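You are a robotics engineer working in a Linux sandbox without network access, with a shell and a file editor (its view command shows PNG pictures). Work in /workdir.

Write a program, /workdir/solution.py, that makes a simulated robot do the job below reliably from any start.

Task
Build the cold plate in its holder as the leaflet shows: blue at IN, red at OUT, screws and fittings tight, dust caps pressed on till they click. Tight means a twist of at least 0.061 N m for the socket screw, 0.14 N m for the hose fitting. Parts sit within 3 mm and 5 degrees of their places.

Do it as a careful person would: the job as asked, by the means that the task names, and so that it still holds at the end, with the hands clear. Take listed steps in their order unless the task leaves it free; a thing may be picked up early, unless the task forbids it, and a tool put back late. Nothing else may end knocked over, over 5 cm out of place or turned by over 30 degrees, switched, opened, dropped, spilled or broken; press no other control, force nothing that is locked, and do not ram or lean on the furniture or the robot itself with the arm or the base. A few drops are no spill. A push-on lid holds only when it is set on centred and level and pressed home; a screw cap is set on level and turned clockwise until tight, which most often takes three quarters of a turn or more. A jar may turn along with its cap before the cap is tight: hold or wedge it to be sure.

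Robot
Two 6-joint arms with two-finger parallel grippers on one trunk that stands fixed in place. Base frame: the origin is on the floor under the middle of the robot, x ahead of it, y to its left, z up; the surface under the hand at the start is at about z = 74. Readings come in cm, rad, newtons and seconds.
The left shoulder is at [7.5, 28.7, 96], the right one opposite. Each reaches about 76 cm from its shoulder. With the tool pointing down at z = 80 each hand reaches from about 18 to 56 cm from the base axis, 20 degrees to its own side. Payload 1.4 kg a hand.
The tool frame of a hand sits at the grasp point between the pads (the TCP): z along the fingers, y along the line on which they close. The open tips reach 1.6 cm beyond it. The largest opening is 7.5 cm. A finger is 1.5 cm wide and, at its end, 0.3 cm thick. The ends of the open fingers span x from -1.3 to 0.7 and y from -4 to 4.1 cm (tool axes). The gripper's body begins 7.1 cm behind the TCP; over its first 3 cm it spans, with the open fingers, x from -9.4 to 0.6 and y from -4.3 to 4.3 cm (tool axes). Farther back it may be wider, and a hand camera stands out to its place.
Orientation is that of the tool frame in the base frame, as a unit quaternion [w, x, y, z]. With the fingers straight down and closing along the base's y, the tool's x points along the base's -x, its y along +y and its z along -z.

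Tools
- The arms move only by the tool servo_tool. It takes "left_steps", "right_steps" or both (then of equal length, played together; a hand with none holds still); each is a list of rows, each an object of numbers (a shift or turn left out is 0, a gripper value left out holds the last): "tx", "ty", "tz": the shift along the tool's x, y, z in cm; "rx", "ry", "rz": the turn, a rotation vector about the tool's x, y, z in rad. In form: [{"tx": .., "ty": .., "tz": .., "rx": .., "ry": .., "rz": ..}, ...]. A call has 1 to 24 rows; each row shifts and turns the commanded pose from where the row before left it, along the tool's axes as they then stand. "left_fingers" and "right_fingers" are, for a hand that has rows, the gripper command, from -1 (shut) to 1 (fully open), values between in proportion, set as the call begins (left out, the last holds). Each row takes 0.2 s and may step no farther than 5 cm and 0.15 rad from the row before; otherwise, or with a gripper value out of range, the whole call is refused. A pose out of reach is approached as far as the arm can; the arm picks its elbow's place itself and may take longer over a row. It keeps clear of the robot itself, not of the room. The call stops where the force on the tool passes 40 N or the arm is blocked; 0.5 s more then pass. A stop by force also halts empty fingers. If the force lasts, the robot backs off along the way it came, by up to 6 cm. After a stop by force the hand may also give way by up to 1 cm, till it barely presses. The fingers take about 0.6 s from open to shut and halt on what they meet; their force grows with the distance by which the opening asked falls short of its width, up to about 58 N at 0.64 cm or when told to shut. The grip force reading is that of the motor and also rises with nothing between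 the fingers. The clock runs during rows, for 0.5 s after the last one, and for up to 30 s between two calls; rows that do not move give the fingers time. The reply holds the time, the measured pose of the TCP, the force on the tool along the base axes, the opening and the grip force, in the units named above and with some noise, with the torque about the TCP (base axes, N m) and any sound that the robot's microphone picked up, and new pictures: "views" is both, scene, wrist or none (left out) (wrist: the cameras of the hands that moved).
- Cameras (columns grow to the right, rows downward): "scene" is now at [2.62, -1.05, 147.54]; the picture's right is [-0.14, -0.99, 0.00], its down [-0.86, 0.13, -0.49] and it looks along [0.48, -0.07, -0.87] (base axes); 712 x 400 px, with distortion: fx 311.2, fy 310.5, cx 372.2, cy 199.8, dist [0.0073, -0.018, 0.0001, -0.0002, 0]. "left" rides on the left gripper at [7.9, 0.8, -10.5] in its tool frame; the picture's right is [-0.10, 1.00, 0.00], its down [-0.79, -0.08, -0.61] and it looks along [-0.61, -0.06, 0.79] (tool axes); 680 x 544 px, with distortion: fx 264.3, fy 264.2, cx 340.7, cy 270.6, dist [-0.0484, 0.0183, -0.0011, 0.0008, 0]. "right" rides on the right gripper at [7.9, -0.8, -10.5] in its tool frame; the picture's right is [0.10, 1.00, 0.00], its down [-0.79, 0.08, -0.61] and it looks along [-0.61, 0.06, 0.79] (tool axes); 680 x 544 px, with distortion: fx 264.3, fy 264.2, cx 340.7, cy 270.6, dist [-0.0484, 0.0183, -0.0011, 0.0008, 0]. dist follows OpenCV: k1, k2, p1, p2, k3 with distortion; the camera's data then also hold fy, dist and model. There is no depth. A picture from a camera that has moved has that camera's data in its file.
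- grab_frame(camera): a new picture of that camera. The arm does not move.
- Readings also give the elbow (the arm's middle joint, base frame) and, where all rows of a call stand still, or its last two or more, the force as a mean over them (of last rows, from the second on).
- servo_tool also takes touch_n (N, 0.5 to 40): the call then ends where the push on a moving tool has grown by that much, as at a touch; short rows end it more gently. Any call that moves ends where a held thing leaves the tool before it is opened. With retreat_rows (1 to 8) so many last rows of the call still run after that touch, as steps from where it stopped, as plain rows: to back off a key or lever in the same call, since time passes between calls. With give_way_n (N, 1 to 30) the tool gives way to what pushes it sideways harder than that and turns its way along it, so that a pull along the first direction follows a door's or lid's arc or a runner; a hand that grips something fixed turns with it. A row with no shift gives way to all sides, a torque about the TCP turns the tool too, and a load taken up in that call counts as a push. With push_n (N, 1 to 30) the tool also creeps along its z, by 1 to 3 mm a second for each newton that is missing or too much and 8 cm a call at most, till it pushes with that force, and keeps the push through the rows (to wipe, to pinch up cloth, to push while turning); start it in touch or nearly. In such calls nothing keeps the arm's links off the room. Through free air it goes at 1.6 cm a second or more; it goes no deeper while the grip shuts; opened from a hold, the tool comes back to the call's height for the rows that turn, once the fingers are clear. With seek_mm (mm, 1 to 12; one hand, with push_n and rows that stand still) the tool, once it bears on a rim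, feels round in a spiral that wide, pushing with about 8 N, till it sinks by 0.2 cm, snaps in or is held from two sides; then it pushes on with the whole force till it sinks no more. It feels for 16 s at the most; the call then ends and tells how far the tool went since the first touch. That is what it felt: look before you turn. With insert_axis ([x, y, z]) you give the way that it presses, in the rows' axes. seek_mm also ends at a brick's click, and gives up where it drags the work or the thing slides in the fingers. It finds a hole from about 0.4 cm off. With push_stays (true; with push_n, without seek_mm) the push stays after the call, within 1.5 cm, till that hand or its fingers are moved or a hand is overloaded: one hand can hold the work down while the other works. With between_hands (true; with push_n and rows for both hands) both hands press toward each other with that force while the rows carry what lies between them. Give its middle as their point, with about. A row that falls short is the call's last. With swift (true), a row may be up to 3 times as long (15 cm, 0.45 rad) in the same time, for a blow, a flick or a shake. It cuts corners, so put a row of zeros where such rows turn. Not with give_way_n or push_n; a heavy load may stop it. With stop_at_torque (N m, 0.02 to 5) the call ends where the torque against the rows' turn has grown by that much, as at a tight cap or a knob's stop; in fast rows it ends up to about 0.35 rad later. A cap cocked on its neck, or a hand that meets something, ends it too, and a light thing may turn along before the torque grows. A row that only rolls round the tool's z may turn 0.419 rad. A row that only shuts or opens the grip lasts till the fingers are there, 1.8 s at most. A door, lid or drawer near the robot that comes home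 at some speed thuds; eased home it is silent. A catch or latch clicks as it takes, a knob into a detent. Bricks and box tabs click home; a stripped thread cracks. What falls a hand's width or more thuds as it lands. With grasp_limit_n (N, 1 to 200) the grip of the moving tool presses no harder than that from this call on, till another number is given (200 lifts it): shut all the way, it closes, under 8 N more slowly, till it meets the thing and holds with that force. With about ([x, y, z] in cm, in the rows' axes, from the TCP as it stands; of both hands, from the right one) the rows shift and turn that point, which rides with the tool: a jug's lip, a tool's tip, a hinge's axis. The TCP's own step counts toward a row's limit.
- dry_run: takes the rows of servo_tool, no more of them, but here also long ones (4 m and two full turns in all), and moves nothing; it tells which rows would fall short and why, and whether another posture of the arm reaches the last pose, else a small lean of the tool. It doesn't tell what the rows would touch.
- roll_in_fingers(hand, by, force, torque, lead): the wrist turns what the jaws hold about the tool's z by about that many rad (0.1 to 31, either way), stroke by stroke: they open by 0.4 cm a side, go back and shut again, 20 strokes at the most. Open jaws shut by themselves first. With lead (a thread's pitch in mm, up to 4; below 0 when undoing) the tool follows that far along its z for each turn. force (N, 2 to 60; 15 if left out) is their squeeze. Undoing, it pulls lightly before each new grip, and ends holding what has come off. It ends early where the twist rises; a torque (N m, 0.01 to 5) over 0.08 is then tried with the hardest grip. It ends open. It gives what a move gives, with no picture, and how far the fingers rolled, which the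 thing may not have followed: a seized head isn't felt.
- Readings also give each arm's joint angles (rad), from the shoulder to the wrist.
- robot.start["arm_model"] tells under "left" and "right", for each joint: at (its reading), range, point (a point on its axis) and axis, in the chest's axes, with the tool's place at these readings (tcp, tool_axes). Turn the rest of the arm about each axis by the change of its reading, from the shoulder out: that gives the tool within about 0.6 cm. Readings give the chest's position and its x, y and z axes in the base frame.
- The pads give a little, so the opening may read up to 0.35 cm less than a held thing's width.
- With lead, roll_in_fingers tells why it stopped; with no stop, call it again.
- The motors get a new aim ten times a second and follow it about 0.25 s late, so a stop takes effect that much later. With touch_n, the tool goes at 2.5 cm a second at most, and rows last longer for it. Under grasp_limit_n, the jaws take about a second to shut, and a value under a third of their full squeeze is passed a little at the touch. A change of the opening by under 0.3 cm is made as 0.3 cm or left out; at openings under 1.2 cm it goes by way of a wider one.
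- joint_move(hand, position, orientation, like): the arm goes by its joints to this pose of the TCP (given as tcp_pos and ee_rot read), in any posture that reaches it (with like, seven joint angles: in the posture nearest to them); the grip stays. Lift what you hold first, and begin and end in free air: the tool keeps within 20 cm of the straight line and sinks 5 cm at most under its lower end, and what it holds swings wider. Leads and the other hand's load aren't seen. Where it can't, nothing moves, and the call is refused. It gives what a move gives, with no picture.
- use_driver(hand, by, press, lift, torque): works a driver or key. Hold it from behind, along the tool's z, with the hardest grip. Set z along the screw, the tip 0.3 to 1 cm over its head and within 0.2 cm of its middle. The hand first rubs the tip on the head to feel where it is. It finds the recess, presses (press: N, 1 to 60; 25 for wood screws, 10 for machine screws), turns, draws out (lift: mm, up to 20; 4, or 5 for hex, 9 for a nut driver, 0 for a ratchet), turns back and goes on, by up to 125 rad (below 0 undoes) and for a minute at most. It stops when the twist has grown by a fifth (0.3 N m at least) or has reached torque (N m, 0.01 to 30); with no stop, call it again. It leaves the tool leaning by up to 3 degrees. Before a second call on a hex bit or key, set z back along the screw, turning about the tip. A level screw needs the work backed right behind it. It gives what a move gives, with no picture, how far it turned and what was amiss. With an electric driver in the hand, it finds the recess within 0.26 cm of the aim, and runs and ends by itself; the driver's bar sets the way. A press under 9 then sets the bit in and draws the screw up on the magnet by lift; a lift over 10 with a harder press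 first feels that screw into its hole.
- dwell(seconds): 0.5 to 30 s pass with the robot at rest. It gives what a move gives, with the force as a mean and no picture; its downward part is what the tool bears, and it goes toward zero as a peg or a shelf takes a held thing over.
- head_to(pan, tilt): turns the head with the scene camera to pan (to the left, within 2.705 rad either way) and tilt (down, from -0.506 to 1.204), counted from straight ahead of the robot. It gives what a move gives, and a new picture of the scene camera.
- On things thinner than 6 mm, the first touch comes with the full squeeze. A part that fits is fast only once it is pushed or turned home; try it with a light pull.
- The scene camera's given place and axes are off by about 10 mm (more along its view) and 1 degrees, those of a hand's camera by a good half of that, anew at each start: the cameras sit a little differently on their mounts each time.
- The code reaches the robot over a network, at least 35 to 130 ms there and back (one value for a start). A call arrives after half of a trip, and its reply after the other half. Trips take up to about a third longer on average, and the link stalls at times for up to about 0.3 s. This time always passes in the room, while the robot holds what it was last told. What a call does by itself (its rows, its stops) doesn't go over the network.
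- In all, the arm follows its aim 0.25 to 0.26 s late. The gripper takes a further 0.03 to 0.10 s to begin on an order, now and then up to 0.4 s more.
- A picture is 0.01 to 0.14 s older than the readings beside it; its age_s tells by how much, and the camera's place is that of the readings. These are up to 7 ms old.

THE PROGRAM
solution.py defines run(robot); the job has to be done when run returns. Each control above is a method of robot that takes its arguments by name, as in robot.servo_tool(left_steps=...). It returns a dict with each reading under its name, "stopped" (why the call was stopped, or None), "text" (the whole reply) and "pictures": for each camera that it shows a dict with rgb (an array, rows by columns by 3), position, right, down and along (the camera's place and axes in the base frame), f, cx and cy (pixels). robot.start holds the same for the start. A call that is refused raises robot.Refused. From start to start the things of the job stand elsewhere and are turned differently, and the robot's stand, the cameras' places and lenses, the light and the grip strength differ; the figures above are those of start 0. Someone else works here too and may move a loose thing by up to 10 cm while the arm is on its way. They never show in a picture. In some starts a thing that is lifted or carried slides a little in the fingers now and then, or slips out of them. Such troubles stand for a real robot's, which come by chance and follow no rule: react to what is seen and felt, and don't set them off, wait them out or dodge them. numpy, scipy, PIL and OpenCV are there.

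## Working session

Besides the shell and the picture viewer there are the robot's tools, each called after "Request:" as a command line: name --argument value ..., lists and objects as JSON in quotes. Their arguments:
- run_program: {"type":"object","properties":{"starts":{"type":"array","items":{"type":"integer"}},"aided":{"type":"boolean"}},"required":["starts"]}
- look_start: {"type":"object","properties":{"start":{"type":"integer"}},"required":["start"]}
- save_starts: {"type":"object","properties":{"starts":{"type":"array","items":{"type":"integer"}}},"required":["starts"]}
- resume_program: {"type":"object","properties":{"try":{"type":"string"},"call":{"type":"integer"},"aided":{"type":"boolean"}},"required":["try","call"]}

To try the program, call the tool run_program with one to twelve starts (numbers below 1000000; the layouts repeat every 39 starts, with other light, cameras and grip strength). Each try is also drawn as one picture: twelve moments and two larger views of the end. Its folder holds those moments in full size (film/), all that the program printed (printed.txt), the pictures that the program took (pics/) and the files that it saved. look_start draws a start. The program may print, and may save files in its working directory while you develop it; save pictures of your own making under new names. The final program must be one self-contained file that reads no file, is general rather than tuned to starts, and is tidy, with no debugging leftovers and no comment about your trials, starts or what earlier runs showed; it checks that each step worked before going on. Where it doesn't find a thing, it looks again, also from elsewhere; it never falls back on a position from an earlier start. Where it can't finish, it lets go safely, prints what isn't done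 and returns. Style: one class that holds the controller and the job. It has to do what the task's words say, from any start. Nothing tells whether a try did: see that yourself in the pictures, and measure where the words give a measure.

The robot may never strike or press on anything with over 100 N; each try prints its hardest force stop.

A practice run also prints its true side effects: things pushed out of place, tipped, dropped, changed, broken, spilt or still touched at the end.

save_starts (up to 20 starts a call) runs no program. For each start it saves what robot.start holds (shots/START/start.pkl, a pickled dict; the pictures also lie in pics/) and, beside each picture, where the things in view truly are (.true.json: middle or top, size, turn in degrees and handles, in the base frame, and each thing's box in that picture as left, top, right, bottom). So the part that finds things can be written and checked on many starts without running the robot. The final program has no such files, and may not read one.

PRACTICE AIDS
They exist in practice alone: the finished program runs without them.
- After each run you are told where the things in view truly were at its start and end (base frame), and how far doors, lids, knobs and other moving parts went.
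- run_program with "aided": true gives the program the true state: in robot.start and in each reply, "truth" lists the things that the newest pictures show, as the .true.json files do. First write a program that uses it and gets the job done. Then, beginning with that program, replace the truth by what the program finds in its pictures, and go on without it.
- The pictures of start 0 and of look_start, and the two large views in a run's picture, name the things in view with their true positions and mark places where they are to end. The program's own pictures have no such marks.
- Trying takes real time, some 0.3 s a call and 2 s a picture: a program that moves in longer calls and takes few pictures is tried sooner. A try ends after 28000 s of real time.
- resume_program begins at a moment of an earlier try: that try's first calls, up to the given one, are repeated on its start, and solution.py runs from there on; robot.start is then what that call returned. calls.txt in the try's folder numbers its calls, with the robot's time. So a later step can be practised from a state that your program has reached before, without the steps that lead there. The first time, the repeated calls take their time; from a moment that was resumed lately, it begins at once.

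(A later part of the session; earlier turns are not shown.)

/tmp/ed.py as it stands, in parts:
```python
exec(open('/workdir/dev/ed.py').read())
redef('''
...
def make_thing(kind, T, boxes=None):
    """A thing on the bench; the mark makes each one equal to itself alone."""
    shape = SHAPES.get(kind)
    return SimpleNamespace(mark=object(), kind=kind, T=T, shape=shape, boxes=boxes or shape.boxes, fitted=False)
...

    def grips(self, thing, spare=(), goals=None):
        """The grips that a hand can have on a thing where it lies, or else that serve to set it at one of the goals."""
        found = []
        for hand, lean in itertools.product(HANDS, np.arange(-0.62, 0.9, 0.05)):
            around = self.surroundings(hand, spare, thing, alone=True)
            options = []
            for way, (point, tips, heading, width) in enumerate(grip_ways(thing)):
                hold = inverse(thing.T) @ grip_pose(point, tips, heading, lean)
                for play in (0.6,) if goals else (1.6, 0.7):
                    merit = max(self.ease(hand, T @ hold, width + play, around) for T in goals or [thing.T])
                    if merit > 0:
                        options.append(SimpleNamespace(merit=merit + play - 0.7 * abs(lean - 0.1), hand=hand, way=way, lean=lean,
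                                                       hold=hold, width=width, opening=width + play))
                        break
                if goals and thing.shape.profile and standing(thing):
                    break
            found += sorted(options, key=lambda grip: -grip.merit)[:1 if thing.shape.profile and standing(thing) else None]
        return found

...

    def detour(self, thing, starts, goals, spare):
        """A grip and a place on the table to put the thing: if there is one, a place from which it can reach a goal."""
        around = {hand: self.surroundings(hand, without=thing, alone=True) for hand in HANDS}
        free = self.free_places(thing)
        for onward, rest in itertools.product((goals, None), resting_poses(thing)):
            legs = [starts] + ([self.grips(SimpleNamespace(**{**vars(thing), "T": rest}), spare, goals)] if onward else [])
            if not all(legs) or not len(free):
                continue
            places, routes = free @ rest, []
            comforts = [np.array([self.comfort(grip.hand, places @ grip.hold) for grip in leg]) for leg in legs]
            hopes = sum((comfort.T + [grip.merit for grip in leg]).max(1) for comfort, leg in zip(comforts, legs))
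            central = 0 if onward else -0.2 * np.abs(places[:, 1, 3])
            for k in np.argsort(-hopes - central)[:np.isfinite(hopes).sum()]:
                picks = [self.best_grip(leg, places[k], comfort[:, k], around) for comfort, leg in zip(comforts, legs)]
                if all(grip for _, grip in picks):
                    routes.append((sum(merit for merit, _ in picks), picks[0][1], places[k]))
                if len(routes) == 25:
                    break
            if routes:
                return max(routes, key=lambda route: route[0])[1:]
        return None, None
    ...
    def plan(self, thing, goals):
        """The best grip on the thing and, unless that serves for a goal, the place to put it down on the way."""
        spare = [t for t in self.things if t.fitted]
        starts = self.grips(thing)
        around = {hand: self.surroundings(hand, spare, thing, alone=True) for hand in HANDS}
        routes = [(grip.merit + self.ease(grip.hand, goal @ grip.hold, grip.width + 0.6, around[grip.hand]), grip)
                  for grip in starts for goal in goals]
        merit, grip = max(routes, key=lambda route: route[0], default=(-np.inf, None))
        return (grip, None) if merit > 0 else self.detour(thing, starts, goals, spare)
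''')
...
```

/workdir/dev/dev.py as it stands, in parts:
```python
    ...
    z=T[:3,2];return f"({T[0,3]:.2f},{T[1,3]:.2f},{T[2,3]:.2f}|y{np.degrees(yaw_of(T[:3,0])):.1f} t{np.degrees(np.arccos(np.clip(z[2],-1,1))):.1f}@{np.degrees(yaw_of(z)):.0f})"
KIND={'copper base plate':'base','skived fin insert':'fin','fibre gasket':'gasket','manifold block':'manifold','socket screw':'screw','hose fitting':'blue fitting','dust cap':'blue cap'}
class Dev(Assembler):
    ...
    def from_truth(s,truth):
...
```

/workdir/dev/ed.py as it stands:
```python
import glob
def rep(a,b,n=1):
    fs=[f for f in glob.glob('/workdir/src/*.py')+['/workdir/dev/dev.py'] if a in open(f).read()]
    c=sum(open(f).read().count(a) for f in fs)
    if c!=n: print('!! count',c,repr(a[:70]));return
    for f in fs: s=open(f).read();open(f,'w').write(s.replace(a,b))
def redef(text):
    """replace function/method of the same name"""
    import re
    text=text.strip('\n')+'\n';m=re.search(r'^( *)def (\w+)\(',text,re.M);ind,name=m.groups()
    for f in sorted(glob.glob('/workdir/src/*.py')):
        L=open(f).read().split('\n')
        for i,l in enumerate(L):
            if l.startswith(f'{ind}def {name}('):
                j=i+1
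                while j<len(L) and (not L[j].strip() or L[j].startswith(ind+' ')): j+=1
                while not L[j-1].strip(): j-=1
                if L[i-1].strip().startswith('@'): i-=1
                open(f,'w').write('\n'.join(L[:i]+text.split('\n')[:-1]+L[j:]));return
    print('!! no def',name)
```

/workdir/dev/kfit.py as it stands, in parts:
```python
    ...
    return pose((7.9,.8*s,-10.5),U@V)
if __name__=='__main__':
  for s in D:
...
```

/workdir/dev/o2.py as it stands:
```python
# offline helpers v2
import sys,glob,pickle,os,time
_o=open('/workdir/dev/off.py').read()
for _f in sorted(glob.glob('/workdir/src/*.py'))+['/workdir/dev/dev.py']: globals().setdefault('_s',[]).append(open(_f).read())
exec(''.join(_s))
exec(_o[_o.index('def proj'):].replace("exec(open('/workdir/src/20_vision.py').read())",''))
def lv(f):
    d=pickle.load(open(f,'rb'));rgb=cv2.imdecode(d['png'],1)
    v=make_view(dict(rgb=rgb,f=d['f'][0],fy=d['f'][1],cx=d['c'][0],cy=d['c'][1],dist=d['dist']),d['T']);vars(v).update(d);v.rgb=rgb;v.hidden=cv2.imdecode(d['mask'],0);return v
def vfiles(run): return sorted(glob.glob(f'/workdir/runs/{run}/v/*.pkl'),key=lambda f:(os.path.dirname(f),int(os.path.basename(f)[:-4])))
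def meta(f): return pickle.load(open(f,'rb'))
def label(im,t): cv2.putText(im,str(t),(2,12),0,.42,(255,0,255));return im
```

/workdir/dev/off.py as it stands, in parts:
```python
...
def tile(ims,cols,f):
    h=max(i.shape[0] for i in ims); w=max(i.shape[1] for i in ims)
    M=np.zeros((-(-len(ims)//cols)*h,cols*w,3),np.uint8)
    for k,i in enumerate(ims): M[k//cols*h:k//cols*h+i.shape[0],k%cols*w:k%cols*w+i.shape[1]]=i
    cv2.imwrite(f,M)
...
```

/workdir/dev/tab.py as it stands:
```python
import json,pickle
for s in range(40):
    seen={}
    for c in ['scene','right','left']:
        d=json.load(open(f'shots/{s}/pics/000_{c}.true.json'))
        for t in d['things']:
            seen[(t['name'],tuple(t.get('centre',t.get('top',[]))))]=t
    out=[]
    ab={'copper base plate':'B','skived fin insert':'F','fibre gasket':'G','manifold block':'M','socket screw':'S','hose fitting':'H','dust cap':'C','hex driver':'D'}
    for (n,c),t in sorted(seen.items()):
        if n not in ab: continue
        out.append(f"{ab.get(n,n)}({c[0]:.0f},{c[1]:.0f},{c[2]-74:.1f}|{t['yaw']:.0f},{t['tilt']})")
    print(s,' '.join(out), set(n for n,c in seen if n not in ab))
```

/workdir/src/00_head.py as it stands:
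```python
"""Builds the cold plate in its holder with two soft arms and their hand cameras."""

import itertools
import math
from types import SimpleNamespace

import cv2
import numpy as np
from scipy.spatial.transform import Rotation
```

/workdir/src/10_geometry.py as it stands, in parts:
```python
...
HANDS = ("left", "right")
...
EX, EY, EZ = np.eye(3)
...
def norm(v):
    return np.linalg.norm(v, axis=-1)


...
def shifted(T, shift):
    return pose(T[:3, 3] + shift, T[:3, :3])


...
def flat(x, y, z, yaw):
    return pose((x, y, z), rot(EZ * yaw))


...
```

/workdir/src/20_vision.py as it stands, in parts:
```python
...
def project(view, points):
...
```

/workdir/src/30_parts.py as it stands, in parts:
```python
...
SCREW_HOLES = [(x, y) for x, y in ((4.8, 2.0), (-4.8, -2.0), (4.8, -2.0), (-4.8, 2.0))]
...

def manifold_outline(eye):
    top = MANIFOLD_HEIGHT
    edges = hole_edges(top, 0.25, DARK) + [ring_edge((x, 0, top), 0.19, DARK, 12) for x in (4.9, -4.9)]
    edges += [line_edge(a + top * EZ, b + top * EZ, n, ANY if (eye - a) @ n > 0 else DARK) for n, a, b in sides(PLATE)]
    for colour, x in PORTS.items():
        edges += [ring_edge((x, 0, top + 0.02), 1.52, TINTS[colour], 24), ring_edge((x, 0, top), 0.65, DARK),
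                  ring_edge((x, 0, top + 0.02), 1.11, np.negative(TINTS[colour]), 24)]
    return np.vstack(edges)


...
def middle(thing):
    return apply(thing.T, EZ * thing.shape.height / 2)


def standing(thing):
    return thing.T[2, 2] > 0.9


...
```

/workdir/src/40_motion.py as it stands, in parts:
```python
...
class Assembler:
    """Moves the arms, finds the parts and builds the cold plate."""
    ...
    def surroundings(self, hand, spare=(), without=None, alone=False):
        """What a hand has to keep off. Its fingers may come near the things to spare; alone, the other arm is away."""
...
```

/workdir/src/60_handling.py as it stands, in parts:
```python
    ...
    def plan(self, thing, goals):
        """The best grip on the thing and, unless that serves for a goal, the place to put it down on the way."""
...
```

View /workdir/start0/pics/000_scene.png

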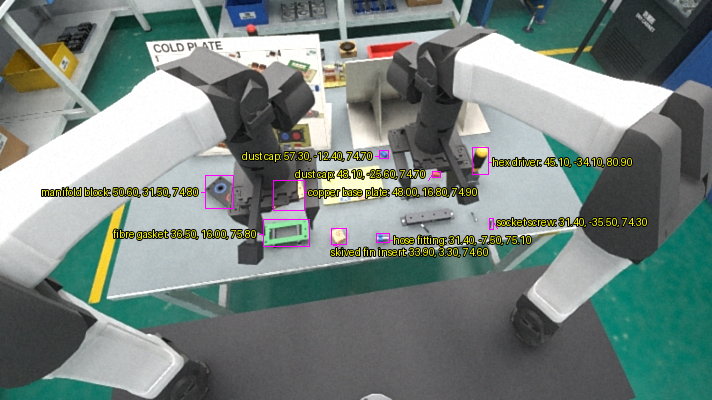

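```bash
cd /workdir && python dev/tab.py | cut -c1-330 | head -40; cat dev/off.py | sed -n '/def proj/,$p'
```

```text
0 B(48,17,0.9|105,0) C(48,-26,0.7|72,90) C(57,-12,0.7|34,90) G(36,16,1.8|-90,0) D(45,-34,6.9|-90,2) H(31,-8,1.1|-97,90) H(52,-28,1.1|-105,90) M(51,32,0.8|-135,0) F(34,3,0.6|-160,0) F(57,15,0.6|40,0) S(31,-13,0.3|-146,85) S(31,-36,0.3|-134,85) S(32,-19,0.3|124,85) S(34,-32,0.3|-61,85) set()
1 B(51,19,0.9|-6,0) C(55,-11,0.7|86,90) C(58,-10,0.7|162,90) G(36,21,1.8|-90,0) D(45,-29,6.9|-90,2) H(44,-13,2.3|-90,0) H(49,-24,1.1|84,90) M(41,42,0.8|-107,0) F(36,32,0.6|-1,0) F(37,7,0.6|173,0) S(31,-7,0.3|-64,85) S(36,-5,0.3|-147,84) S(38,-14,0.3|-101,85) S(41,-34,0.3|-141,84) {'fansink leaflet'}
2 B(42,26,0.9|132,0) C(50,-10,0.7|-48,90) C(61,10,0.7|97,90) G(32,26,1.8|-90,0) D(40,-24,6.9|-90,2) H(38,-8,2.3|-90,0) H(42,-9,1.1|132,90) M(31,42,0.8|34,0) F(31,8,0.6|50,0) F(46,-19,0.6|-176,0) S(26,9,0.3|48,85) S(28,2,0.3|-169,85) S(34,0,0.3|169,85) S(41,-18,0.3|-174,85) {'cold plate leaflet', 'fansink leaflet'}
3 B(39,14,0.9|-55,0) C(38,-26,1.0|-106,0) C(50,4,0.7|71,90) G(26,16,1.8|-90,0) D(35,-34,6.9|-90,2) H(26,-3,1.1|154,90) H(46,-24,1.1|-72,90) M(29,32,0.8|53,0) F(28,6,0.6|164,0) F(42,-16,0.6|111,0) S(21,-5,0.3|-173,85) S(26,-27,0.6|-75,97) S(28,-22,0.3|-95,85) S(30,-29,0.3|148,85) {'cold plate leaflet', 'fansink leaflet'}
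4 B(53,28,0.9|-98,0) C(55,-3,0.7|-114,90) C(61,-12,0.7|92,90) G(42,26,1.8|-90,0) D(50,-24,6.9|-90,2) H(53,-18,1.1|-134,90) H(57,-9,1.1|96,90) M(54,48,0.8|173,0) F(38,38,0.6|53,0) F(38,-23,0.6|-77,0) S(34,-16,0.3|-62,85) S(38,-9,0.3|79,85) S(42,2,0.3|156,85) S(44,-10,0.3|-120,85) {'cold plate leaflet'}
5 B(58,22,0.9|-105,0) C(61,-22,0.7|-52,90) C(64,-17,0.7|-145,90) G(46,21,1.8|-90,0) D(55,-29,6.9|-90,2) H(44,-1,1.1|172,90) H(49,-30,1.1|98,90) M(49,36,0.8|-81,0) F(47,11,0.6|-163,0) F(61,-10,0.6|0,0) S(40,0,0.3|144,85) S(41,-25,0.3|159,85) S(46,-14,1.7|-90,0) S(50,-25,0.3|-127,85) set()
6 B(40,11,0.9|-82,0) C(30,-34,0.7|100,90) C(43,-25,0.7|-123,90) G(26,11,1.8|-90,0) D(35,-39,6.9|-90,2) H(31,-17,1.5|69,44) H(37,-32,1.1|-117,90) M(39,32,0.8|-156,0) F(21,13,0.6|123,0) F(26,-9,0.6|80,0) S(19,-20,0.3|-118,84) S(19,-10,0.3|151,85) S(23,-25,0.3|112,85) S(29,-15,0.3|-65,85) {'cold plate leaflet', 'fansink leaflet'}
7 B(47,17,0.9|11,0) C(46,-22,1.0|-79,0) C(53,-5,0.7|-85,90) G(32,21,1.8|-90,0) D(40,-29,6.9|-90,2) H(38,-17,2.3|-90,0) H(44,-14,1.1|131,90) M(50,48,0.8|-154,0) F(35,-27,0.6|178,0) F(51,-10,0.6|121,0) S(28,-12,0.3|170,85) S(29,-0,0.3|169,85) S(33,-20,0.3|-103,85) S(34,4,0.3|-159,85) {'fansink leaflet', 'cold plate leaflet'}
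8 B(51,30,0.9|-98,0) C(54,-7,0.7|116,90) C(62,5,0.7|-122,90) G(42,26,1.8|-90,0) D(50,-24,6.9|-90,2) H(41,6,1.1|-20,90) H(56,-13,1.1|156,90) M(52,47,0.8|-88,0) F(41,44,0.6|-27,0) F(47,17,0.6|69,0) S(40,13,0.3|-170,85) S(40,-12,1.7|-90,0) S(45,-23,0.3|-157,85) S(48,-8,1.7|18,0) {'cold plate leaflet'}
9 B(53,15,0.9|-67,0) C(57,-16,0.7|78,90) C(57,-28,0.7|28,90) G(36,16,1.8|-90,0) D(45,-34,6.9|-90,2) H(50,-16,1.1|150,90) H(56,-21,1.1|178,90) M(56,32,0.8|72,0) F(39,1,0.6|-93,0) F(58,4,0.6|-170,0) S(31,-27,0.3|-151,84) S(38,-8,0.3|-158,85) S(39,-34,0.3|-173,85) S(52,-26,0.3|-102,85) {'fansink leaflet'}
10 B(51,25,0.9|-86,0) C(53,-14,0.7|-69,90) C(60,-14,0.7|-9,90) G(42,21,1.8|-90,0) D(50,-29,6.9|-90,2) H(54,5,1.9|-65,90) H(56,-24,1.1|-122,90) M(60,26,0.8|88,0) F(36,21,0.6|-29,0) F(63,10,0.6|-150,0) S(38,2,0.3|-111,85) S(43,-16,0.3|-124,85) S(44,-6,0.3|-140,85) S(45,2,0.3|40,84) set()
11 B(52,22,0.9|115,0) C(54,-18,0.7|-156,90) C(60,-9,0.7|117,90) G(42,21,1.8|-90,0) D(50,-29,6.9|-90,2) H(48,-17,2.3|-90,0) H(54,-4,1.9|-14,90) M(49,41,0.8|30,0) F(43,4,0.6|76,0) F(65,12,0.6|26,0) S(35,-9,0.3|-116,84) S(36,-12,0.3|-110,85) S(38,-4,0.3|-147,85) S(38,2,0.3|-91,85) set()
12 B(48,31,0.9|101,0) C(50,-9,0.7|-162,90) C(55,-4,0.7|162,90) G(36,31,1.8|-90,0) D(45,-19,6.9|-90,2) H(40,-4,1.1|-138,90) H(49,-14,1.1|93,90) M(44,47,0.8|-161,0) F(30,20,0.6|-71,0) F(36,19,0.6|-90,0) S(30,-1,0.3|177,85) S(30,5,0.3|165,85) S(32,-13,0.3|-104,85) S(37,10,0.3|164,85) {'cold plate leaflet'}
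13 B(41,16,0.9|3,0) C(50,-11,0.7|-66,90) C(52,-22,0.7|-29,90) G(32,21,1.8|-90,0) D(40,-29,6.9|-90,2) H(44,-12,1.1|164,90) H(47,-18,1.1|-98,90) M(43,37,0.8|-171,0) F(28,0,0.6|7,0) F(55,4,0.6|78,0) S(25,-7,0.3|156,85) S(26,-15,0.3|-143,85) S(30,-25,0.3|-107,85) S(34,-7,0.3|-60,85) {'cold plate leaflet', 'fansink leaflet'}
14 B(43,6,0.9|152,0) C(48,-27,0.7|171,90) C(51,-20,0.7|97,90) G(32,11,1.8|-90,0) D(40,-39,6.9|-90,2) H(37,-18,1.0|-29,114) H(46,-22,1.1|-110,90) M(42,24,0.8|-107,0) F(32,-10,0.6|-139,0) F(34,-36,0.6|60,0) S(26,-23,0.3|-133,85) S(28,-17,0.3|170,85) S(35,-20,0.3|174,85) S(42,-33,0.3|75,84) {'fansink leaflet'}
15 B(48,17,0.9|119,0) C(52,-16,0.7|68,90) C(57,-20,0.7|-56,90) G(36,16,1.8|-90,0) D(45,-34,6.9|-90,2) H(32,-10,1.1|-71,90) H(40,-34,1.1|-116,90) M(58,33,0.8|82,0) F(35,-4,0.6|115,0) F(59,1,0.6|179,0) S(32,-39,0.3|-81,85) S(32,-27,0.3|-89,85) S(37,-23,0.3|133,84) S(38,-20,0.3|106,84) set()
16 B(54,26,0.9|-93,0) C(62,-4,0.7|178,90) G(42,26,1.8|-90,0) D(50,-24,6.9|-90,2) H(38,-0,1.1|-166,90) H(61,-8,1.1|-16,90) M(51,43,0.8|-11,0) F(35,5,0.6|-48,0) F(44,5,0.6|10,0) S(35,-9,0.3|156,85) S(36,-24,0.3|165,85) S(43,-11,0.3|174,85) S(45,-2,0.3|159,85) set()
17 B(46,34,0.9|-90,0) C(54,-14,0.7|147,90) C(55,-6,0.7|-83,90) G(36,31,1.8|-90,0) D(45,-19,6.9|-90,2) H(31,-16,1.1|-176,90) H(44,-3,2.3|-90,0) M(36,51,0.8|19,0) F(33,6,0.6|-113,0) F(38,11,0.6|-143,0) S(28,4,0.3|-113,84) S(30,-1,0.3|-166,85) S(31,-8,0.3|169,85) S(37,6,0.3|-113,84) {'cold plate leaflet'}
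18 B(37,19,0.9|-124,0) C(44,-20,0.7|-72,90) C(48,-12,0.7|-176,90) G(26,16,1.8|-90,0) D(35,-34,6.9|-90,2) H(39,-22,1.1|60,90) H(40,-15,1.1|-125,90) M(37,37,0.8|121,0) F(21,1,0.6|-35,0) F(27,5,0.6|-53,0) S(21,-25,0.3|143,85) S(22,-18,0.3|-166,85) S(29,-2,0.3|103,85) S(41,-37,0.3|-128,84) {'cold plate leaflet', 'fansink leaflet'}
19 B(39,25,0.9|-94,0) C(47,-18,0.7|105,90) C(48,1,0.7|29,90) G(26,26,1.8|-90,0) D(35,-24,6.9|-90,2) H(38,-7,1.1|-10,90) H(38,-16,1.0|66,113) M(32,43,0.8|-47,0) F(22,-21,0.6|41,0) F(24,-1,0.6|67,0) S(26,-8,1.7|-90,0) S(27,-21,0.3|-56,85) S(30,-10,0.3|-156,85) S(31,-28,0.3|-168,85) {'cold plate leaflet', 'fansink leaflet'}
20 B(47,27,0.9|-1,0) C(47,1,0.7|-35,90) C(48,-3,0.7|-27,90) G(32,31,1.8|-90,0) D(40,-19,6.9|-90,2) H(32,-15,1.1|10,90) H(41,-1,1.4|13,69) M(48,44,0.8|126,0) F(46,-13,0.6|65,0) F(47,57,0.6|61,0) S(24,-2,0.3|-109,85) S(25,-11,0.3|147,85) S(33,12,0.3|137,84) S(33,-6,0.3|-136,84) {'cold plate leaflet'}
21 B(52,27,0.9|-80,0) C(57,-13,0.7|-126,90) C(57,0,0.7|-15,90) G(36,26,1.8|-90,0) D(45,-24,6.9|-90,2) H(52,-6,1.1|63,90) H(53,-18,1.1|84,90) M(40,46,0.8|-49,0) F(33,9,0.6|131,0) F(43,36,0.6|-13,0) S(36,-6,1.7|-10,0) S(36,0,0.3|-112,85) S(37,-18,0.3|-39,85) S(37,5,0.3|-108,85) {'fansink leaflet', 'cold plate leaflet'}
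22 B(54,24,0.9|-83,0) C(59,-12,0.7|-34,90) C(61,-21,0.7|163,90) G(46,21,1.8|-90,0) D(55,-29,6.9|-90,2) H(49,-12,1.1|152,90) H(51,-17,1.1|180,90) M(54,41,0.8|-50,0) F(46,2,0.6|125,0) F(67,-11,0.6|45,0) S(38,3,0.3|-120,85) S(41,-2,0.3|178,85) S(43,-23,0.3|-119,85) S(46,-28,0.3|-80,85) set()
23 B(48,27,0.9|-56,0) C(51,-17,0.7|42,90) C(57,-4,0.7|176,90) G(36,26,1.8|-90,0) D(45,-24,6.9|-90,2) H(34,-21,1.0|-49,113) H(45,-3,1.0|101,113) M(44,49,0.8|106,0) F(33,40,0.6|-29,0) F(51,-12,0.6|-134,0) S(33,-6,0.3|-155,85) S(34,2,0.3|151,84) S(41,-28,0.3|-139,85) S(51,-22,0.3|171,85) set()
24 B(55,14,0.9|131,0) C(56,-29,0.7|-6,90) C(57,-20,0.7|149,90) G(42,16,1.8|-90,0) D(50,-34,6.9|-90,2) H(43,-12,1.1|-65,90) H(48,-22,2.3|-90,0) M(50,33,0.8|22,0) F(38,26,0.6|-26,0) F(60,-13,0.6|36,0) S(36,-26,0.3|-51,85) S(37,-4,0.3|-143,85) S(40,-22,1.7|-90,0) S(44,-3,0.3|-137,85) {'cold plate leaflet'}
25 B(58,15,0.9|-137,0) C(61,-13,1.0|-103,0) C(62,-18,0.7|-58,90) G(42,16,1.8|-90,0) D(50,-34,6.9|-90,2) H(52,-18,1.1|62,90) H(56,-30,1.1|43,90) M(59,29,0.8|-96,0) F(39,2,0.6|87,0) F(44,31,0.6|90,0) S(35,-23,0.3|-123,85) S(39,-31,0.3|54,84) S(46,-12,0.3|143,85) S(47,-34,0.3|117,85) set()
26 B(44,25,0.9|-99,0) C(42,-9,0.7|-75,90) C(44,-24,0.7|176,90) G(26,21,1.8|-90,0) D(35,-29,6.9|-90,2) H(39,-14,1.1|66,90) H(44,-14,1.1|77,90) M(33,35,0.8|138,0) F(20,25,0.6|-118,0) F(29,8,0.6|-42,0) S(22,-25,0.3|-127,85) S(27,3,0.3|156,85) S(29,-4,0.3|-49,84) S(29,-21,0.3|-119,85) {'cold plate leaflet', 'fansink leaflet'}
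27 B(57,31,0.9|-87,0) C(48,-7,0.7|121,90) C(57,12,0.7|45,90) G(36,31,1.8|-90,0) D(45,-19,6.9|-90,2) H(49,-13,1.1|4,90) H(51,-2,1.1|37,90) M(49,49,0.8|-103,0) F(38,43,0.6|-132,0) F(56,4,0.6|131,0) S(34,-16,0.3|163,85) S(36,-4,1.7|-90,0) S(38,-3,0.3|-155,85) S(45,-14,0.3|71,85) set()
28 B(53,26,0.9|-89,0) C(44,-28,0.7|-87,90) C(62,-11,0.7|-145,90) G(42,21,1.8|-90,0) D(50,-29,6.9|-90,2) H(52,-12,1.1|32,90) H(56,-18,1.1|38,90) M(63,26,0.8|-77,0) F(42,5,0.6|-114,0) F(46,32,0.6|-102,0) S(36,-21,0.3|-159,85) S(36,-4,0.3|-105,85) S(43,-14,0.3|-146,85) S(43,-11,0.3|55,84) {'cold plate leaflet'}
29 B(40,16,0.9|87,0) C(45,-18,0.7|-82,90) C(48,-24,0.7|47,90) G(32,16,1.8|-90,0) D(40,-34,6.9|-90,2) H(45,-8,1.9|-48,90) H(49,-12,1.1|-176,90) M(44,30,0.8|-122,0) F(31,4,0.6|131,0) F(50,17,0.6|-6,0) S(29,-13,0.6|133,74) S(30,-2,0.3|66,85) S(30,-22,1.7|-90,0) S(45,-31,0.3|-135,85) {'fansink leaflet', 'cold plate leaflet'}
30 B(51,26,0.9|117,0) C(50,-20,0.7|-79,90) C(56,1,0.7|52,90) G(36,26,1.8|-90,0) D(45,-24,6.9|-90,2) H(35,5,1.1|-41,90) H(51,-11,1.1|68,90) M(51,44,0.8|-112,0) F(31,-13,0.6|44,0) F(42,-3,0.6|3,0) S(30,-22,0.3|-147,85) S(36,-8,1.7|-90,0) S(40,-9,0.3|169,85) S(48,-4,0.3|-149,85) set()
31 B(49,18,0.9|145,0) C(50,-22,0.7|143,90) C(57,-16,0.7|23,90) G(36,21,1.8|-90,0) D(45,-29,6.9|-90,2) H(44,-8,1.0|50,113) H(49,-16,1.1|-116,90) M(49,37,0.8|-117,0) F(32,8,0.6|39,0) F(57,-2,0.6|89,0) S(30,-11,0.3|156,85) S(31,-26,0.3|-145,84) S(38,-14,0.3|170,85) S(49,-11,0.3|-131,85) {'cold plate leaflet', 'fansink leaflet'}
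32 B(45,25,0.9|-63,0) C(48,-10,0.7|170,90) C(48,-20,0.7|53,90) G(32,21,1.8|-90,0) D(40,-29,6.9|-90,2) H(34,4,1.1|121,90) H(48,-14,1.1|140,90) M(39,39,0.8|-95,0) F(28,2,0.6|136,0) F(56,6,0.6|65,0) S(26,-18,0.3|140,85) S(34,-2,0.3|-100,85) S(35,-7,0.3|-117,85) S(42,-8,0.3|166,85) {'fansink leaflet', 'cold plate leaflet'}
33 B(56,11,0.9|50,0) C(60,-33,0.7|-90,90) C(62,-19,0.7|146,90) G(42,11,1.8|-90,0) D(50,-39,6.9|-90,2) H(53,-34,1.1|141,90) H(55,-21,1.1|76,90) M(49,28,0.8|-148,0) F(40,-13,0.6|-44,0) F(61,-10,0.6|176,0) S(34,-15,0.3|78,85) S(36,-26,0.3|43,84) S(46,-18,0.3|-86,85) S(55,-28,0.3|114,85) set()
34 B(48,18,0.9|-112,0) C(51,-29,0.7|78,90) C(51,-14,0.7|165,90) G(32,16,1.8|-90,0) D(40,-34,6.9|-90,2) H(35,-26,1.1|-37,90) H(35,-8,1.1|156,90) M(32,32,0.8|-156,0) F(27,-31,0.6|134,0) F(45,-15,0.6|-32,0) S(24,-6,0.3|-108,84) S(31,-7,0.3|-166,85) S(34,-4,0.3|160,85) S(42,-28,0.3|179,84) {'cold plate leaflet'}
35 B(51,19,0.9|19,0) C(51,-14,0.7|109,90) C(56,-10,0.7|55,90) G(36,16,1.8|-90,0) D(45,-34,6.9|-90,2) H(41,-28,1.1|82,90) H(44,-13,1.0|-21,114) M(44,38,0.8|-156,0) F(34,-4,0.6|131,0) F(47,10,0.6|166,0) S(30,-11,0.3|-162,85) S(30,-19,0.3|-31,85) S(36,-9,0.3|-138,84) S(38,-34,0.3|169,85) {'fansink leaflet'}
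36 B(59,35,0.9|66,0) C(61,1,0.7|177,90) C(67,-2,0.7|-11,90) G(46,31,1.8|-90,0) D(55,-19,6.9|-90,2) H(52,15,1.1|118,85) H(53,2,1.1|56,90) M(49,54,0.8|171,0) F(45,17,0.6|138,0) F(66,6,0.6|-21,0) S(40,14,0.3|131,85) S(46,-6,1.7|-90,0) S(46,11,0.3|-145,84) S(49,-7,0.3|168,85) set()
37 B(58,20,0.9|-100,0) C(58,-29,0.7|155,90) C(61,-8,0.7|93,90) G(42,21,1.8|-90,0) D(50,-29,6.9|-90,2) H(40,-4,1.1|-124,90) H(61,-20,1.1|-8,90) M(50,42,0.8|160,0) F(36,-9,0.6|-172,0) F(49,22,0.6|-2,0) S(35,-5,0.3|-106,85) S(43,1,0.3|-85,85) S(53,-11,0.3|-105,85) S(54,-21,0.3|-173,85) set()
38 B(52,24,0.9|-109,0) C(61,-15,0.7|42,90) C(63,-5,0.7|128,90) G(42,21,1.8|-90,0) D(50,-29,6.9|-90,2) H(43,-2,1.1|74,90) H(54,-13,1.1|41,90) M(56,40,0.8|38,0) F(34,16,0.6|86,0) F(61,21,0.6|-17,0) S(35,-9,0.3|176,85) S(38,3,0.3|139,84) S(46,-7,0.3|146,85) S(54,-20,0.3|-179,85) set()
39 B(48,17,0.9|105,0) C(48,-26,0.7|72,90) C(57,-12,0.7|34,90) G(36,16,1.8|-90,0) D(45,-34,6.9|-90,2) H(31,-8,1.1|-97,90) H(52,-28,1.1|-105,90) M(51,32,0.8|-135,0) F(34,3,0.6|-160,0) F(57,15,0.6|40,0) S(31,-13,0.3|-146,85) S(31,-36,0.3|-134,85) S(32,-19,0.3|124,85) S(34,-32,0.3|-61,85) {'fansink leaflet'}
def proj(v,Pw,T=None):
    X=apply(inverse(v.T if T is None else T),Pw); z=np.maximum(X[...,2],1e-3); x=X[...,0]/z;y=X[...,1]/z
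    k1,k2,p1,p2,k3=v.dist; r=np.minimum(x*x+y*y,4);g=1+r*(k1+r*k2)
    return np.stack([x*g+2*p1*x*y+p2*(r+2*x*x),y*g+p1*(r+2*y*y)+2*p2*x*y],-1)*v.f+v.c
def rect(v,Tp,xr,yr,s,grid=1,T=None):
    xs=np.arange(*xr,1/s*np.sign(xr[1]-xr[0]));ys=np.arange(*yr,1/s*np.sign(yr[1]-yr[0]));X,Y=np.meshgrid(xs,ys)
    uv=proj(v,apply(Tp,np.stack([X,Y,0*X],-1)),T).astype(np.float32)
    im=cv2.remap(v.rgb,uv[...,0],uv[...,1],cv2.INTER_CUBIC)[...,::-1].copy()
    if grid:
        for x in np.arange(np.ceil(min(xr)),max(xr),grid):
            i=int(abs(x-xr[0])*s);cv2.putText(im,f'{x:g}',(i-4,10),0,.35,(255,0,255))
            for y in np.arange(np.ceil(min(yr)),max(yr),grid):
                j=int(abs(y-yr[0])*s);cv2.circle(im,(i,j),1,(0,0,255),-1);cv2.putText(im,f'{y:g}',(0,j+3),0,.35,(255,0,255))
    return im
exec(open('/workdir/src/20_vision.py').read())
def prep(v):
    v.image=v.rgb.astype(np.float32)/200; v.hidden=np.zeros(v.rgb.shape[:2],np.uint8); v.hidden[:3]=v.hidden[-3:]=255; v.hidden[:,:3]=v.hidden[:,-3:]=255
    return v
def draw(v,T,outline,sc=3,pad=15,im=None,size=None):
    e=outline(apply(inverse(T),v.T[:3,3])); uv=project(v,apply(T,e[:,:3])); r,s,c,seen=measure_edges(v,T,e,2)
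    ok=(uv>=0).all(1)&(uv<v.rgb.shape[1::-1]).all(1)
    lo=np.maximum(uv[ok].min(0)-pad,0).astype(int);hi=(uv[ok].max(0)+pad).astype(int)
    if size: sc=min(size[0]/(hi[0]-lo[0]),size[1]/(hi[1]-lo[1]))
    im=cv2.resize(v.rgb[lo[1]:hi[1],lo[0]:hi[0],::-1],None,fx=sc,fy=sc,interpolation=cv2.INTER_CUBIC)
    good=np.zeros(len(e),int);good[seen]=1+((np.abs(s)<.8)&(c>.04))
    for p,g in zip(uv,good): cv2.circle(im,tuple(int(x) for x in ((p-lo+.5)*sc-.5)*16),14,[(255,255,0),(255,0,255),(0,255,0)][g],-1,cv2.LINE_AA,4)
    return im
def tile(ims,cols,f):
    h=max(i.shape[0] for i in ims); w=max(i.shape[1] for i in ims)
    M=np.zeros((-(-len(ims)//cols)*h,cols*w,3),np.uint8)
    for k,i in enumerate(ims): M[k//cols*h:k//cols*h+i.shape[0],k%cols*w:k%cols*w+i.shape[1]]=i
    cv2.imwrite(f,M)
def shape_fit(items,fn,p,names,its=4,basis=np.eye(6),spread=[1,1,1,.1,.1,.1],reaches=(4,2,2)):
    """items: list of [views,T]; fn(eye,p)"""
    p=np.array(p,float)
    for it in range(its):
        A=np.eye(len(p))/.1**2;b=np.zeros(len(p));sc=[];res=[]
        for item in items:
            f=fit_pose(item[0],item[1],lambda e:fn(e,p),spread,reaches,basis(item[1]) if callable(basis) else basis); item[1]=T=f.T; sc.append(f.score)
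            Js=[];rs=[];ws=[]
            for v in item[0]:
                eye=apply(inverse(T),v.T[:3,3]);e=fn(eye,p);r,s,c,seen=measure_edges(v,T,e,2)
                cols=[]
                for k in range(len(p)):
                    e2=fn(eye,p+1e-5*np.eye(len(p))[k])
                    cols.append((((e2-e)[seen,:3]@T[:3,:3].T)*r[:,:3]).sum(1)/1e-5 if len(e2)==len(e) else 0*s)
                Js.append(np.c_[r@(basis(T) if callable(basis) else basis),np.array(cols).T]);rs.append(s);ws.append(np.clip(c/.1-.15,0,1)/(1+(s/.8)**2)**2/.5)
            J=np.vstack(Js);s=np.concatenate(rs);w=np.concatenate(ws);n=len(spread)
            M=J.T@(J*w[:,None]);g=J.T@(w*s);M[:n,:n]+=np.diag(1/np.square(spread));K=M[n:,:n]@np.linalg.inv(M[:n,:n])
            A+=M[n:,n:]-K@M[:n,n:];b+=g[n:]-K@g[:n];res.append(np.median(np.abs(s)))
        p+=np.linalg.solve(A,b)*1.3
    print(' '.join(f'{n}={x:.3f}' for n,x in zip(names.split(),p)),'score',np.percentile(sc,[5,50]).round(2),'res',np.median(res).round(3))
    return p
```

```bash
cd /workdir && cat > dev/pl.py <<'EOF'
exec(open('/workdir/dev/o2.py').read())
import json
def world(n,seed=0):
    rng=np.random.default_rng(n+100*seed);seen={}
    for c in ['scene','right','left']:
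        for t in json.load(open(f'/workdir/shots/{n}/pics/000_{c}.true.json'))['things']: seen[(t['name'],tuple(t.get('centre',t.get('top',[]))))]=t
    tt=[t for t in seen.values() if 'centre' in t]
    for t in tt:
        if t['name']=='socket screw' or (seed and t['name'] in('dust cap','hose fitting')): t['yaw']=rng.uniform(-180,180)
    s=Dev(SimpleNamespace(start=pickle.load(open(f'/workdir/shots/{n}/start.pkl','rb'))));s.say=lambda *a:None
    s.from_truth(tt)
    for a in s.arms.values(): a.errors[:6]=rng.normal(size=6)*[.008,.008,.008,.035,.035,.035]
    return s
def jobs(s):
    seat=s.holder.T@flat(0,0,.8,-np.pi/2);two=(0,np.pi);many=np.arange(0,6.28,.262)
    yield 'base',[seat@flat(0,0,0,y) for y in two]
    for x in(2.1,-2.1): yield 'fin',[seat@flat(x,0,.5,y) for y in two]
    yield 'gasket',[seat@flat(0,0,.75,y) for y in two]
    yield 'manifold',[seat@flat(0,0,.95,0)]
    for x,y in SCREW_HOLES: yield 'screw',[seat@flat(x,y,2.55-.5,a) for a in many]
    for x in(2.4,-2.4): yield 'blue fitting',[seat@flat(x,0,2.55-.1,a) for a in many]
    for x in(2.4,-2.4): yield 'blue cap',[seat@flat(x,0,5.3-.5,a) for a in many]
if __name__=='__main__':
  for n in eval(sys.argv[1]):
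    s=world(n,int(sys.argv[2]));out=[];t0=time.time()
    for k,goals in jobs(s):
        ts=[t for t in s.things if t.kind==k and not t.fitted]
        if not ts: continue
        t=ts[0];w=k.split()[-1][0].upper().replace('F','f' if k=='fin' else 'F');c=middle(t)
        for leg in range(4):
            g,p=Assembler.plan(s,t,goals)
            if not g: w+=f'!!({c[0]:.0f},{c[1]:.0f})';break
            w+=f'{g.hand[0]}{np.degrees(g.lean):.0f}'+('e' if t.shape.profile and not standing(t) and g.way%2 else '')
            if p is None:break
            t.T=p;w+='^' if t.shape.profile and standing(t) else '>'
        t.T=goals[0] if not t.shape.profile else shifted(goals[0],EZ*{'screw':-1.7,'blue fitting':-.35,'blue cap':-1.2}[k]);t.fitted=True;out.append(w)
    print(n,s.holder.T[:2,3].round(),' '.join(out),f'{time.time()-t0:.0f}s',flush=True)
EOF
(python dev/pl.py "range(0,20)" 0 > /tmp/a.txt 2>&1 & python dev/pl.py "range(20,39)" 0 > /tmp/b.txt 2>&1; wait; cat /tmp/a.txt /tmp/b.txt)
```

```text
Traceback (most recent call last):
  File "/workdir/dev/pl.py", line 31, in <module>
    g,p=Assembler.plan(s,t,goals)
        ~~~~~~~~~~~~~~^^^^^^^^^^^
  File "<string>", line 1065, in plan
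  File "<string>", line 1040, in detour
  File "<string>", line 1002, in grips
  File "<string>", line 735, in surroundings
ValueError: The truth value of an array with more than one element is ambiguous. Use a.any() or a.all()
Traceback (most recent call last):
  File "/workdir/dev/pl.py", line 31, in <module>
    g,p=Assembler.plan(s,t,goals)
        ~~~~~~~~~~~~~~^^^^^^^^^^^
  File "<string>", line 1065, in plan
  File "<string>", line 1040, in detour
  File "<string>", line 1002, in grips
  File "<string>", line 735, in surroundings
ValueError: The truth value of an array with more than one element is ambiguous. Use a.any() or a.all()
```

```bash
cd /workdir && python - <<'EOF'
exec(open('/workdir/dev/ed.py').read())
rep('''        found = []
        for hand, lean in itertools.product(HANDS, np.arange(-0.62, 0.9, 0.05)):
            around = self.surroundings(hand, spare, thing, alone=True)
            options = []
''','''        found = []
        for hand, lean in itertools.product(HANDS, np.arange(-0.62, 0.9, 0.05)):
            options = []
''')
rep('def grips(self, thing, spare=(), goals=None):','def grips(self, thing, around, goals=None):')
rep('width + play, around) for T in goals or','width + play, around[hand]) for T in goals or')
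rep('''    def detour(self, thing, starts, goals, spare):''','''    def detour(self, thing, starts, goals, around, at_goal):''')
rep('''        around = {hand: self.surroundings(hand, without=thing, alone=True) for hand in HANDS}
        free = self''','''        free = self''')
rep('self.grips(SimpleNamespace(**{**vars(thing), "T": rest}), spare, goals)','self.grips(make_thing(thing.kind, rest), at_goal, goals)')
rep('''        spare = [t for t in self.things if t.fitted]
        starts = self.grips(thing)
        around = {hand: self.surroundings(hand, spare, thing, alone=True) for hand in HANDS}
''','''        around, at_goal = ({hand: self.surroundings(hand, spare, thing, alone=True) for hand in HANDS}
                           for spare in ((), [t for t in self.things if t.fitted]))
        starts = self.grips(thing, around)
''')
rep('grip.width + 0.6, around[grip.hand]), grip)','grip.width + 0.6, at_goal[grip.hand]), grip)')
rep('self.detour(thing, starts, goals, spare)','self.detour(thing, starts, goals, around, at_goal)')
EOF
(timeout 500 python dev/pl.py "range(0,20)" 0 > /tmp/a.txt 2>&1 & timeout 500 python dev/pl.py "range(20,39)" 0 > /tmp/b.txt 2>&1; wait; cat /tmp/a.txt /tmp/b.txt)
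```

```text
0 [48. -2.] Bl33 fr16 fl28 Gr30 Ml5>l33 S!!(32,-19) Sr33 Sr5e>l-21 Sr25 Fr48 Fr16e>r-30 Cr33>r-21 Cr-18 6s
1 [48.  3.] Bl22 fl22 fl16 Gl22 Ml5>l22 Sr25>r-21 Sl30 Sr30 Sr-27e>l-21 Fl39 Fr-30 Cr33 Cr22e>l-21 8s
2 [44.  8.] Bl5 fl5 fl50 Gl5 Ml5 Sr39 Sl-21 Sr-21 Sr-10e>l-21 Fl16 Fl39 C!!(61,10) Cr28>l30 8s
3 [38. -2.] Bl5 fr5 fr5 Gl5 Ml5 Sl-13e>l-21 Sr-18>l-21 Sr-1e>l-21 S!!(26,-27) Fl5>r-30 Fr-21>r-30 Cr36>r-21 Cr5 18s
4 [54.  8.] Bl36 fl25 fl45 Gl30 Ml19>l22 Sl48 S!!(38,-9) S!!(44,-10) Sr5e>r-21 Fr28e>r-30 F!!(53,-18) Cr33>l-21 Cr36e>l-21 8s
5 [58.  3.] Bl33>l48 fr36>l45 fl39 Gl48 Ml-33 Sr-21 Sl36 Sr5e>r-21 Sr-18>r-21 Fr48 Fr45e>l-30 C!!(64,-17) Cr42>r-21 7s
6 [38. -7.] Bl16 fr5 fr36 Gr7 Ml5>l16 Sr-21e>l-21 Sr42 Sl50e>l-21 S!!(23,-25) Fr7 Fr-30>r-30 Cr19e>r30 Cr-18 9s
7 [44.  3.] Bl7 fr28 f!!(35,-27) Gl7 Ml10>l7 Sl-21 Sl30 Sr-21 Sr5e>l-21 Fl42 Fl39 Cr30e>r28 Cr22 8s
8 [54.  8.] Bl39 fl25 fl22 Gl28 Ml-1 Sl33 Sl30 Sl25 Sr-24 Fl5>l-30 Fl45 Cl36e>l-21 Cl36 5s
9 [48. -2.] Bl33 fr16 fl45 Gl33 Ml33 Sr-21 Sr28 Sr-15 Sr-21 Fr45 Fr42 Cr28e>r-21 Cr48e>r-21 5s
10 [54.  3.] Bl48 fl30 fl42 Gl48 M!!(60,26) Sr-30 Sl10e>l-21 S!!(43,-16) Sr5>r-21 F!!(54,5) Fr10e>r-30 Cr33>l-21 Cr-18 8s
11 [54.  3.] Bl42 fl48 fl28 Gl48 Ml48 Sl-21 Sl5>l-21 Sl-21 Sl-30 F!!(54,-4) Fl50 Cr36e>l-21 Cr25 6s
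12 [48. 13.] Bl5 fl7 fl5 Gl5 Ml-1 Sl-21 Sr-21 Sl-21 Sr5>r-21 Fl50 Fl50 Cl39 Cl42 4s
13 [44.  3.] Bl7 fl36 fl5 Gl7 Ml5>l7 Sl-1>r-21 Sl30 Sr-21 Sr-21 Fr42 Fr42 Cr25e>r28 Cr30>l28 7s
14 [44. -7.] Bl28 fr5 fr-13 Gr13 Mr48 Sr5e>r-21 Sr2>l-21 Sr-21 Sr2>l-21 Fr5>l-30 Fr-24 Cr-21 Cr30 7s
15 [48. -2.] Bl33 fl45 fl25 Gl33 Ml33 Sr-21 Sr-21 S!!(37,-23) Sr25 Fr42 Fr-33 Cr16e>r-21 Cr-27>r-21 5s
16 [54.  8.] Bl28 fl25 fl22 Gl33 Ml42 Sr16>l-21 Sl13e>l-21 S!!(43,-11) Sr-21 Fl48 Fr45>r-30 Cl45 6s
17 [48. 13.] Bl5 fl7 fl13 Gl5 Ml5 Sl48 Sl-21 Sl5e>l-21 Sl-4e>l-21 Fl19 Fl-27 Cr28e>l-21 Cl42 7s
18 [38. -2.] Bl5 fl42 fl5 Gl5 Ml5 Sr33 Sl28 Sr-33 Sr7>r-21 Fr42 Fr-24 Cr-7>r28 Cr30 5s
19 [38.  8.] Bl5 fl42 fr19 Gl-1 Ml5 S!!(30,-10) Sl5 Sr-21 Sr-21e>l-21 Fr5>l-30 Fr-18>r-30 Cr33>l28 Cl48 9s
20 [44. 13.] Bl5 fl13 fr10>l5 Gl5 Ml-15 Sl-21 Sl5e>l-21 S!!(33,-6) Sl-18 Fl-7 Fr-1e>r-30 Cr19e>l-21 Cr19>l28 9s
21 [48.  8.] Bl10 fl13 fl7 Gl10 Ml13 Sl39 Sl5 Sl42 Sl33e>l-21 Fr22>r-30 Fr19e>r-30 Cl36>l-21 Cr36e>l-21 9s
22 [58.  3.] Bl22>l48 fr45>l45 fl39 Gl50 Ml48 Sr-21 Sl-21 Sr25>r-21 Sr50>r-21 Fr7>r-30 Fr5>r-30 Cr48>r-21 Cr33>r-21 9s
23 [48.  8.] Bl13 fl16 fl45 Gl13 Ml13 Sl-30 S!!(33,-6) Sr48 Sr7e>r-21 Fl50>l-30 Fr22>l-30 Cl42 Cr10e>l30 7s
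24 [54. -2.] Bl45 fl42 fr33 Gr50 Ml48 Sr-21 Sr-21 Sr22 Sr28>r-21 Fr-27 Fr30 Cr39 Cr5e>l-21 6s
25 [54. -2.] Bl45 fl42 fl36 Gr45 M!!(59,29) Sr39 Sl33 Sr-21 S!!(47,-34) Fr10e>r-30 Fr7e>r-30 Cr33e>r-21 Cr33 6s
26 [38.  3.] Bl5 fl-24>l5 fl5 Gl5 Ml5>l5 Sr-15 Sl-21 Sr-27e>l-21 Sl36 Fr22e>r-30 Fl45 Cr28 Cr-36e>l28 10s
27 [48. 13.] Bl5 fl7 fl33 Gl5 Ml-4 Sl36 Sl5 S!!(45,-14) Sr-33 Fr22>r-30 Fr5e>l-30 Cl30e>l-21 Cl30 7s
28 [54.  3.] Bl39 fl33 fl28 Gl48 M!!(63,26) Sr-21 S!!(43,-11) Sr2e>l-21 Sr5>l-21 Fr16>l-30 Fr33e>l-30 Cr36 Cr48e>r-21 9s
29 [44. -2.] Bl16 fl22 fl13 Gl16 Ml5>l16 Sl-18 S!!(29,-13) Sr5 Sr-33>r-21 F!!(45,-8) Fr48 Cr19e>r-21 Cr28 8s
30 [48.  8.] Bl10 fl13 fl7 Gl10 Ml10>l13 Sr42 Sl13 Sr30 Sr-21 Fr-27 Fr13e>r-30 Cr39>l-21 Cr-27>l28 7s
31 [48.  3.] Bl22 fl22 fr39 Gl22 Ml5>l25 Sr39 S!!(38,-14) Sl42 Sr5>r-21 F!!(44,-8) Fr5e>l-30 Cr30>r-21 Cr33 8s
32 [44.  3.] Bl7 fl10 fl36 Gl7 Ml5 Sr42 Sl25 Sr7e>l-21 Sr30 Fl42 Fl45 Cr30 Cr19e>l28 6s
33 [54. -7.] Br42 fr39 fr28 Gr42 Ml5>r48 Sr5e>r-21 Sr-21 Sr30 Sr13e>l-21 Fr19e>r-30 F!!(53,-34) Cr33 Cr28e>r-21 6s
34 [44. -2.] Bl16 fr7 fr5 Gl16 Ml5>l16 Sl5>l-21 Sl30 Sr28 Sr-18 Fl42 Fr5e>l-30 Cr33 Cr42e>l28 6s
35 [48. -2.] Bl33 fl30 fl22 Gl33 Ml5>l33 Sr30 Sr5e>l-21 Sr5>r-21 Sr36 F!!(44,-13) Fr-30 Cr25 Cr33e>r-21 10s
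36 [58. 13.] Bl45 fl30 fl45 Gl-24 Ml16>l-33 Sl-21 Sl-18 Sl30 Sr16>l-21 Fl28e>l-30 Fl50e>l-30 Cl39 C!!(67,-2) 6s
37 [54.  3.] B!!(58,20) fl48 fl25 Gl42 Ml5>l39 Sl-27 Sr22>r-21 Sl-24 Sr19e>r-21 Fr42 Fr30>r-30 Cr39e>r-21 Cr19e>r-21 7s
38 [54.  3.] Bl45 fl33 fl45 Gl45 Ml48 Sl25>l-21 Sl-18 Sr22e>r-21 Sr10>r-21 Fl-30 Fr19>r-30 Cr42e>r-21 Cr36e>l-21 8s
```

```bash
cd /workdir && cat > /tmp/r1.py <<'EOF'
exec(open('/workdir/dev/o2.py').read())
fs=vfiles('014_start11')
H=np.array([53.5,3,74])
for name,d in(('frack',(-5,-18,1)),('srack',(-13,-18,1)),('driver',(-4,-32,1))):
    c=H+d;L=[]
    for f in fs:
        m=meta(f)
        if m['hand']=='scene':continue
        v=SimpleNamespace(**m);uv=project(v,c)
        if 60<uv[0]<620 and 40<uv[1]<400:L.append((round(norm(v.T[:3,3]-c)),m['n']))
    print(name,sorted(L))
EOF
python /tmp/r1.py
```

```text
frack [(14, 116), (15, 114), (18, 110), (20, 98), (20, 108), (20, 112), (21, 90), (22, 7), (24, 106), (26, 76), (26, 86), (27, 53), (27, 92), (28, 80), (28, 82), (28, 88), (29, 9), (29, 28), (29, 34), (30, 55), (30, 71), (30, 73), (31, 36), (35, 51), (36, 69), (37, 22), (39, 32), (40, 30), (42, 49), (45, 43), (46, 61), (47, 57)]
srack [(14, 84), (16, 90), (20, 86), (20, 92), (20, 108), (21, 76), (21, 106), (22, 80), (23, 82), (23, 88), (25, 71), (29, 34), (29, 73), (30, 55), (32, 51), (33, 69), (36, 22), (40, 30), (42, 32), (45, 61), (46, 43)]
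driver [(15, 114), (20, 112), (21, 116), (23, 110), (24, 106), (30, 88), (33, 86), (33, 92), (36, 80), (41, 34), (43, 55), (43, 73), (44, 36), (47, 51), (47, 69), (48, 22), (52, 32), (53, 30), (56, 49)]
```

```bash
cd /workdir && cat > /tmp/r1.py <<'EOF'
exec(open('/workdir/dev/o2.py').read())
ims=[]
for n in(116,114,84,90,108,112):
    v=lv(f'/workdir/runs/014_start11/v/{n}.pkl');ims.append(label(v.rgb[:430,60:620,::-1].copy(),n))
tile(ims,3,'/tmp/a.png')
print([(k,T[:3,3]) for k,T in v.things if k=='holder'])
EOF
python /tmp/r1.py
```

```text
Traceback (most recent call last):
  File "/tmp/r1.py", line 6, in <module>
    print([(k,T[:3,3]) for k,T in v.things if k=='holder'])
                                  ^^^^^^^^
AttributeError: 'types.SimpleNamespace' object has no attribute 'things'
```

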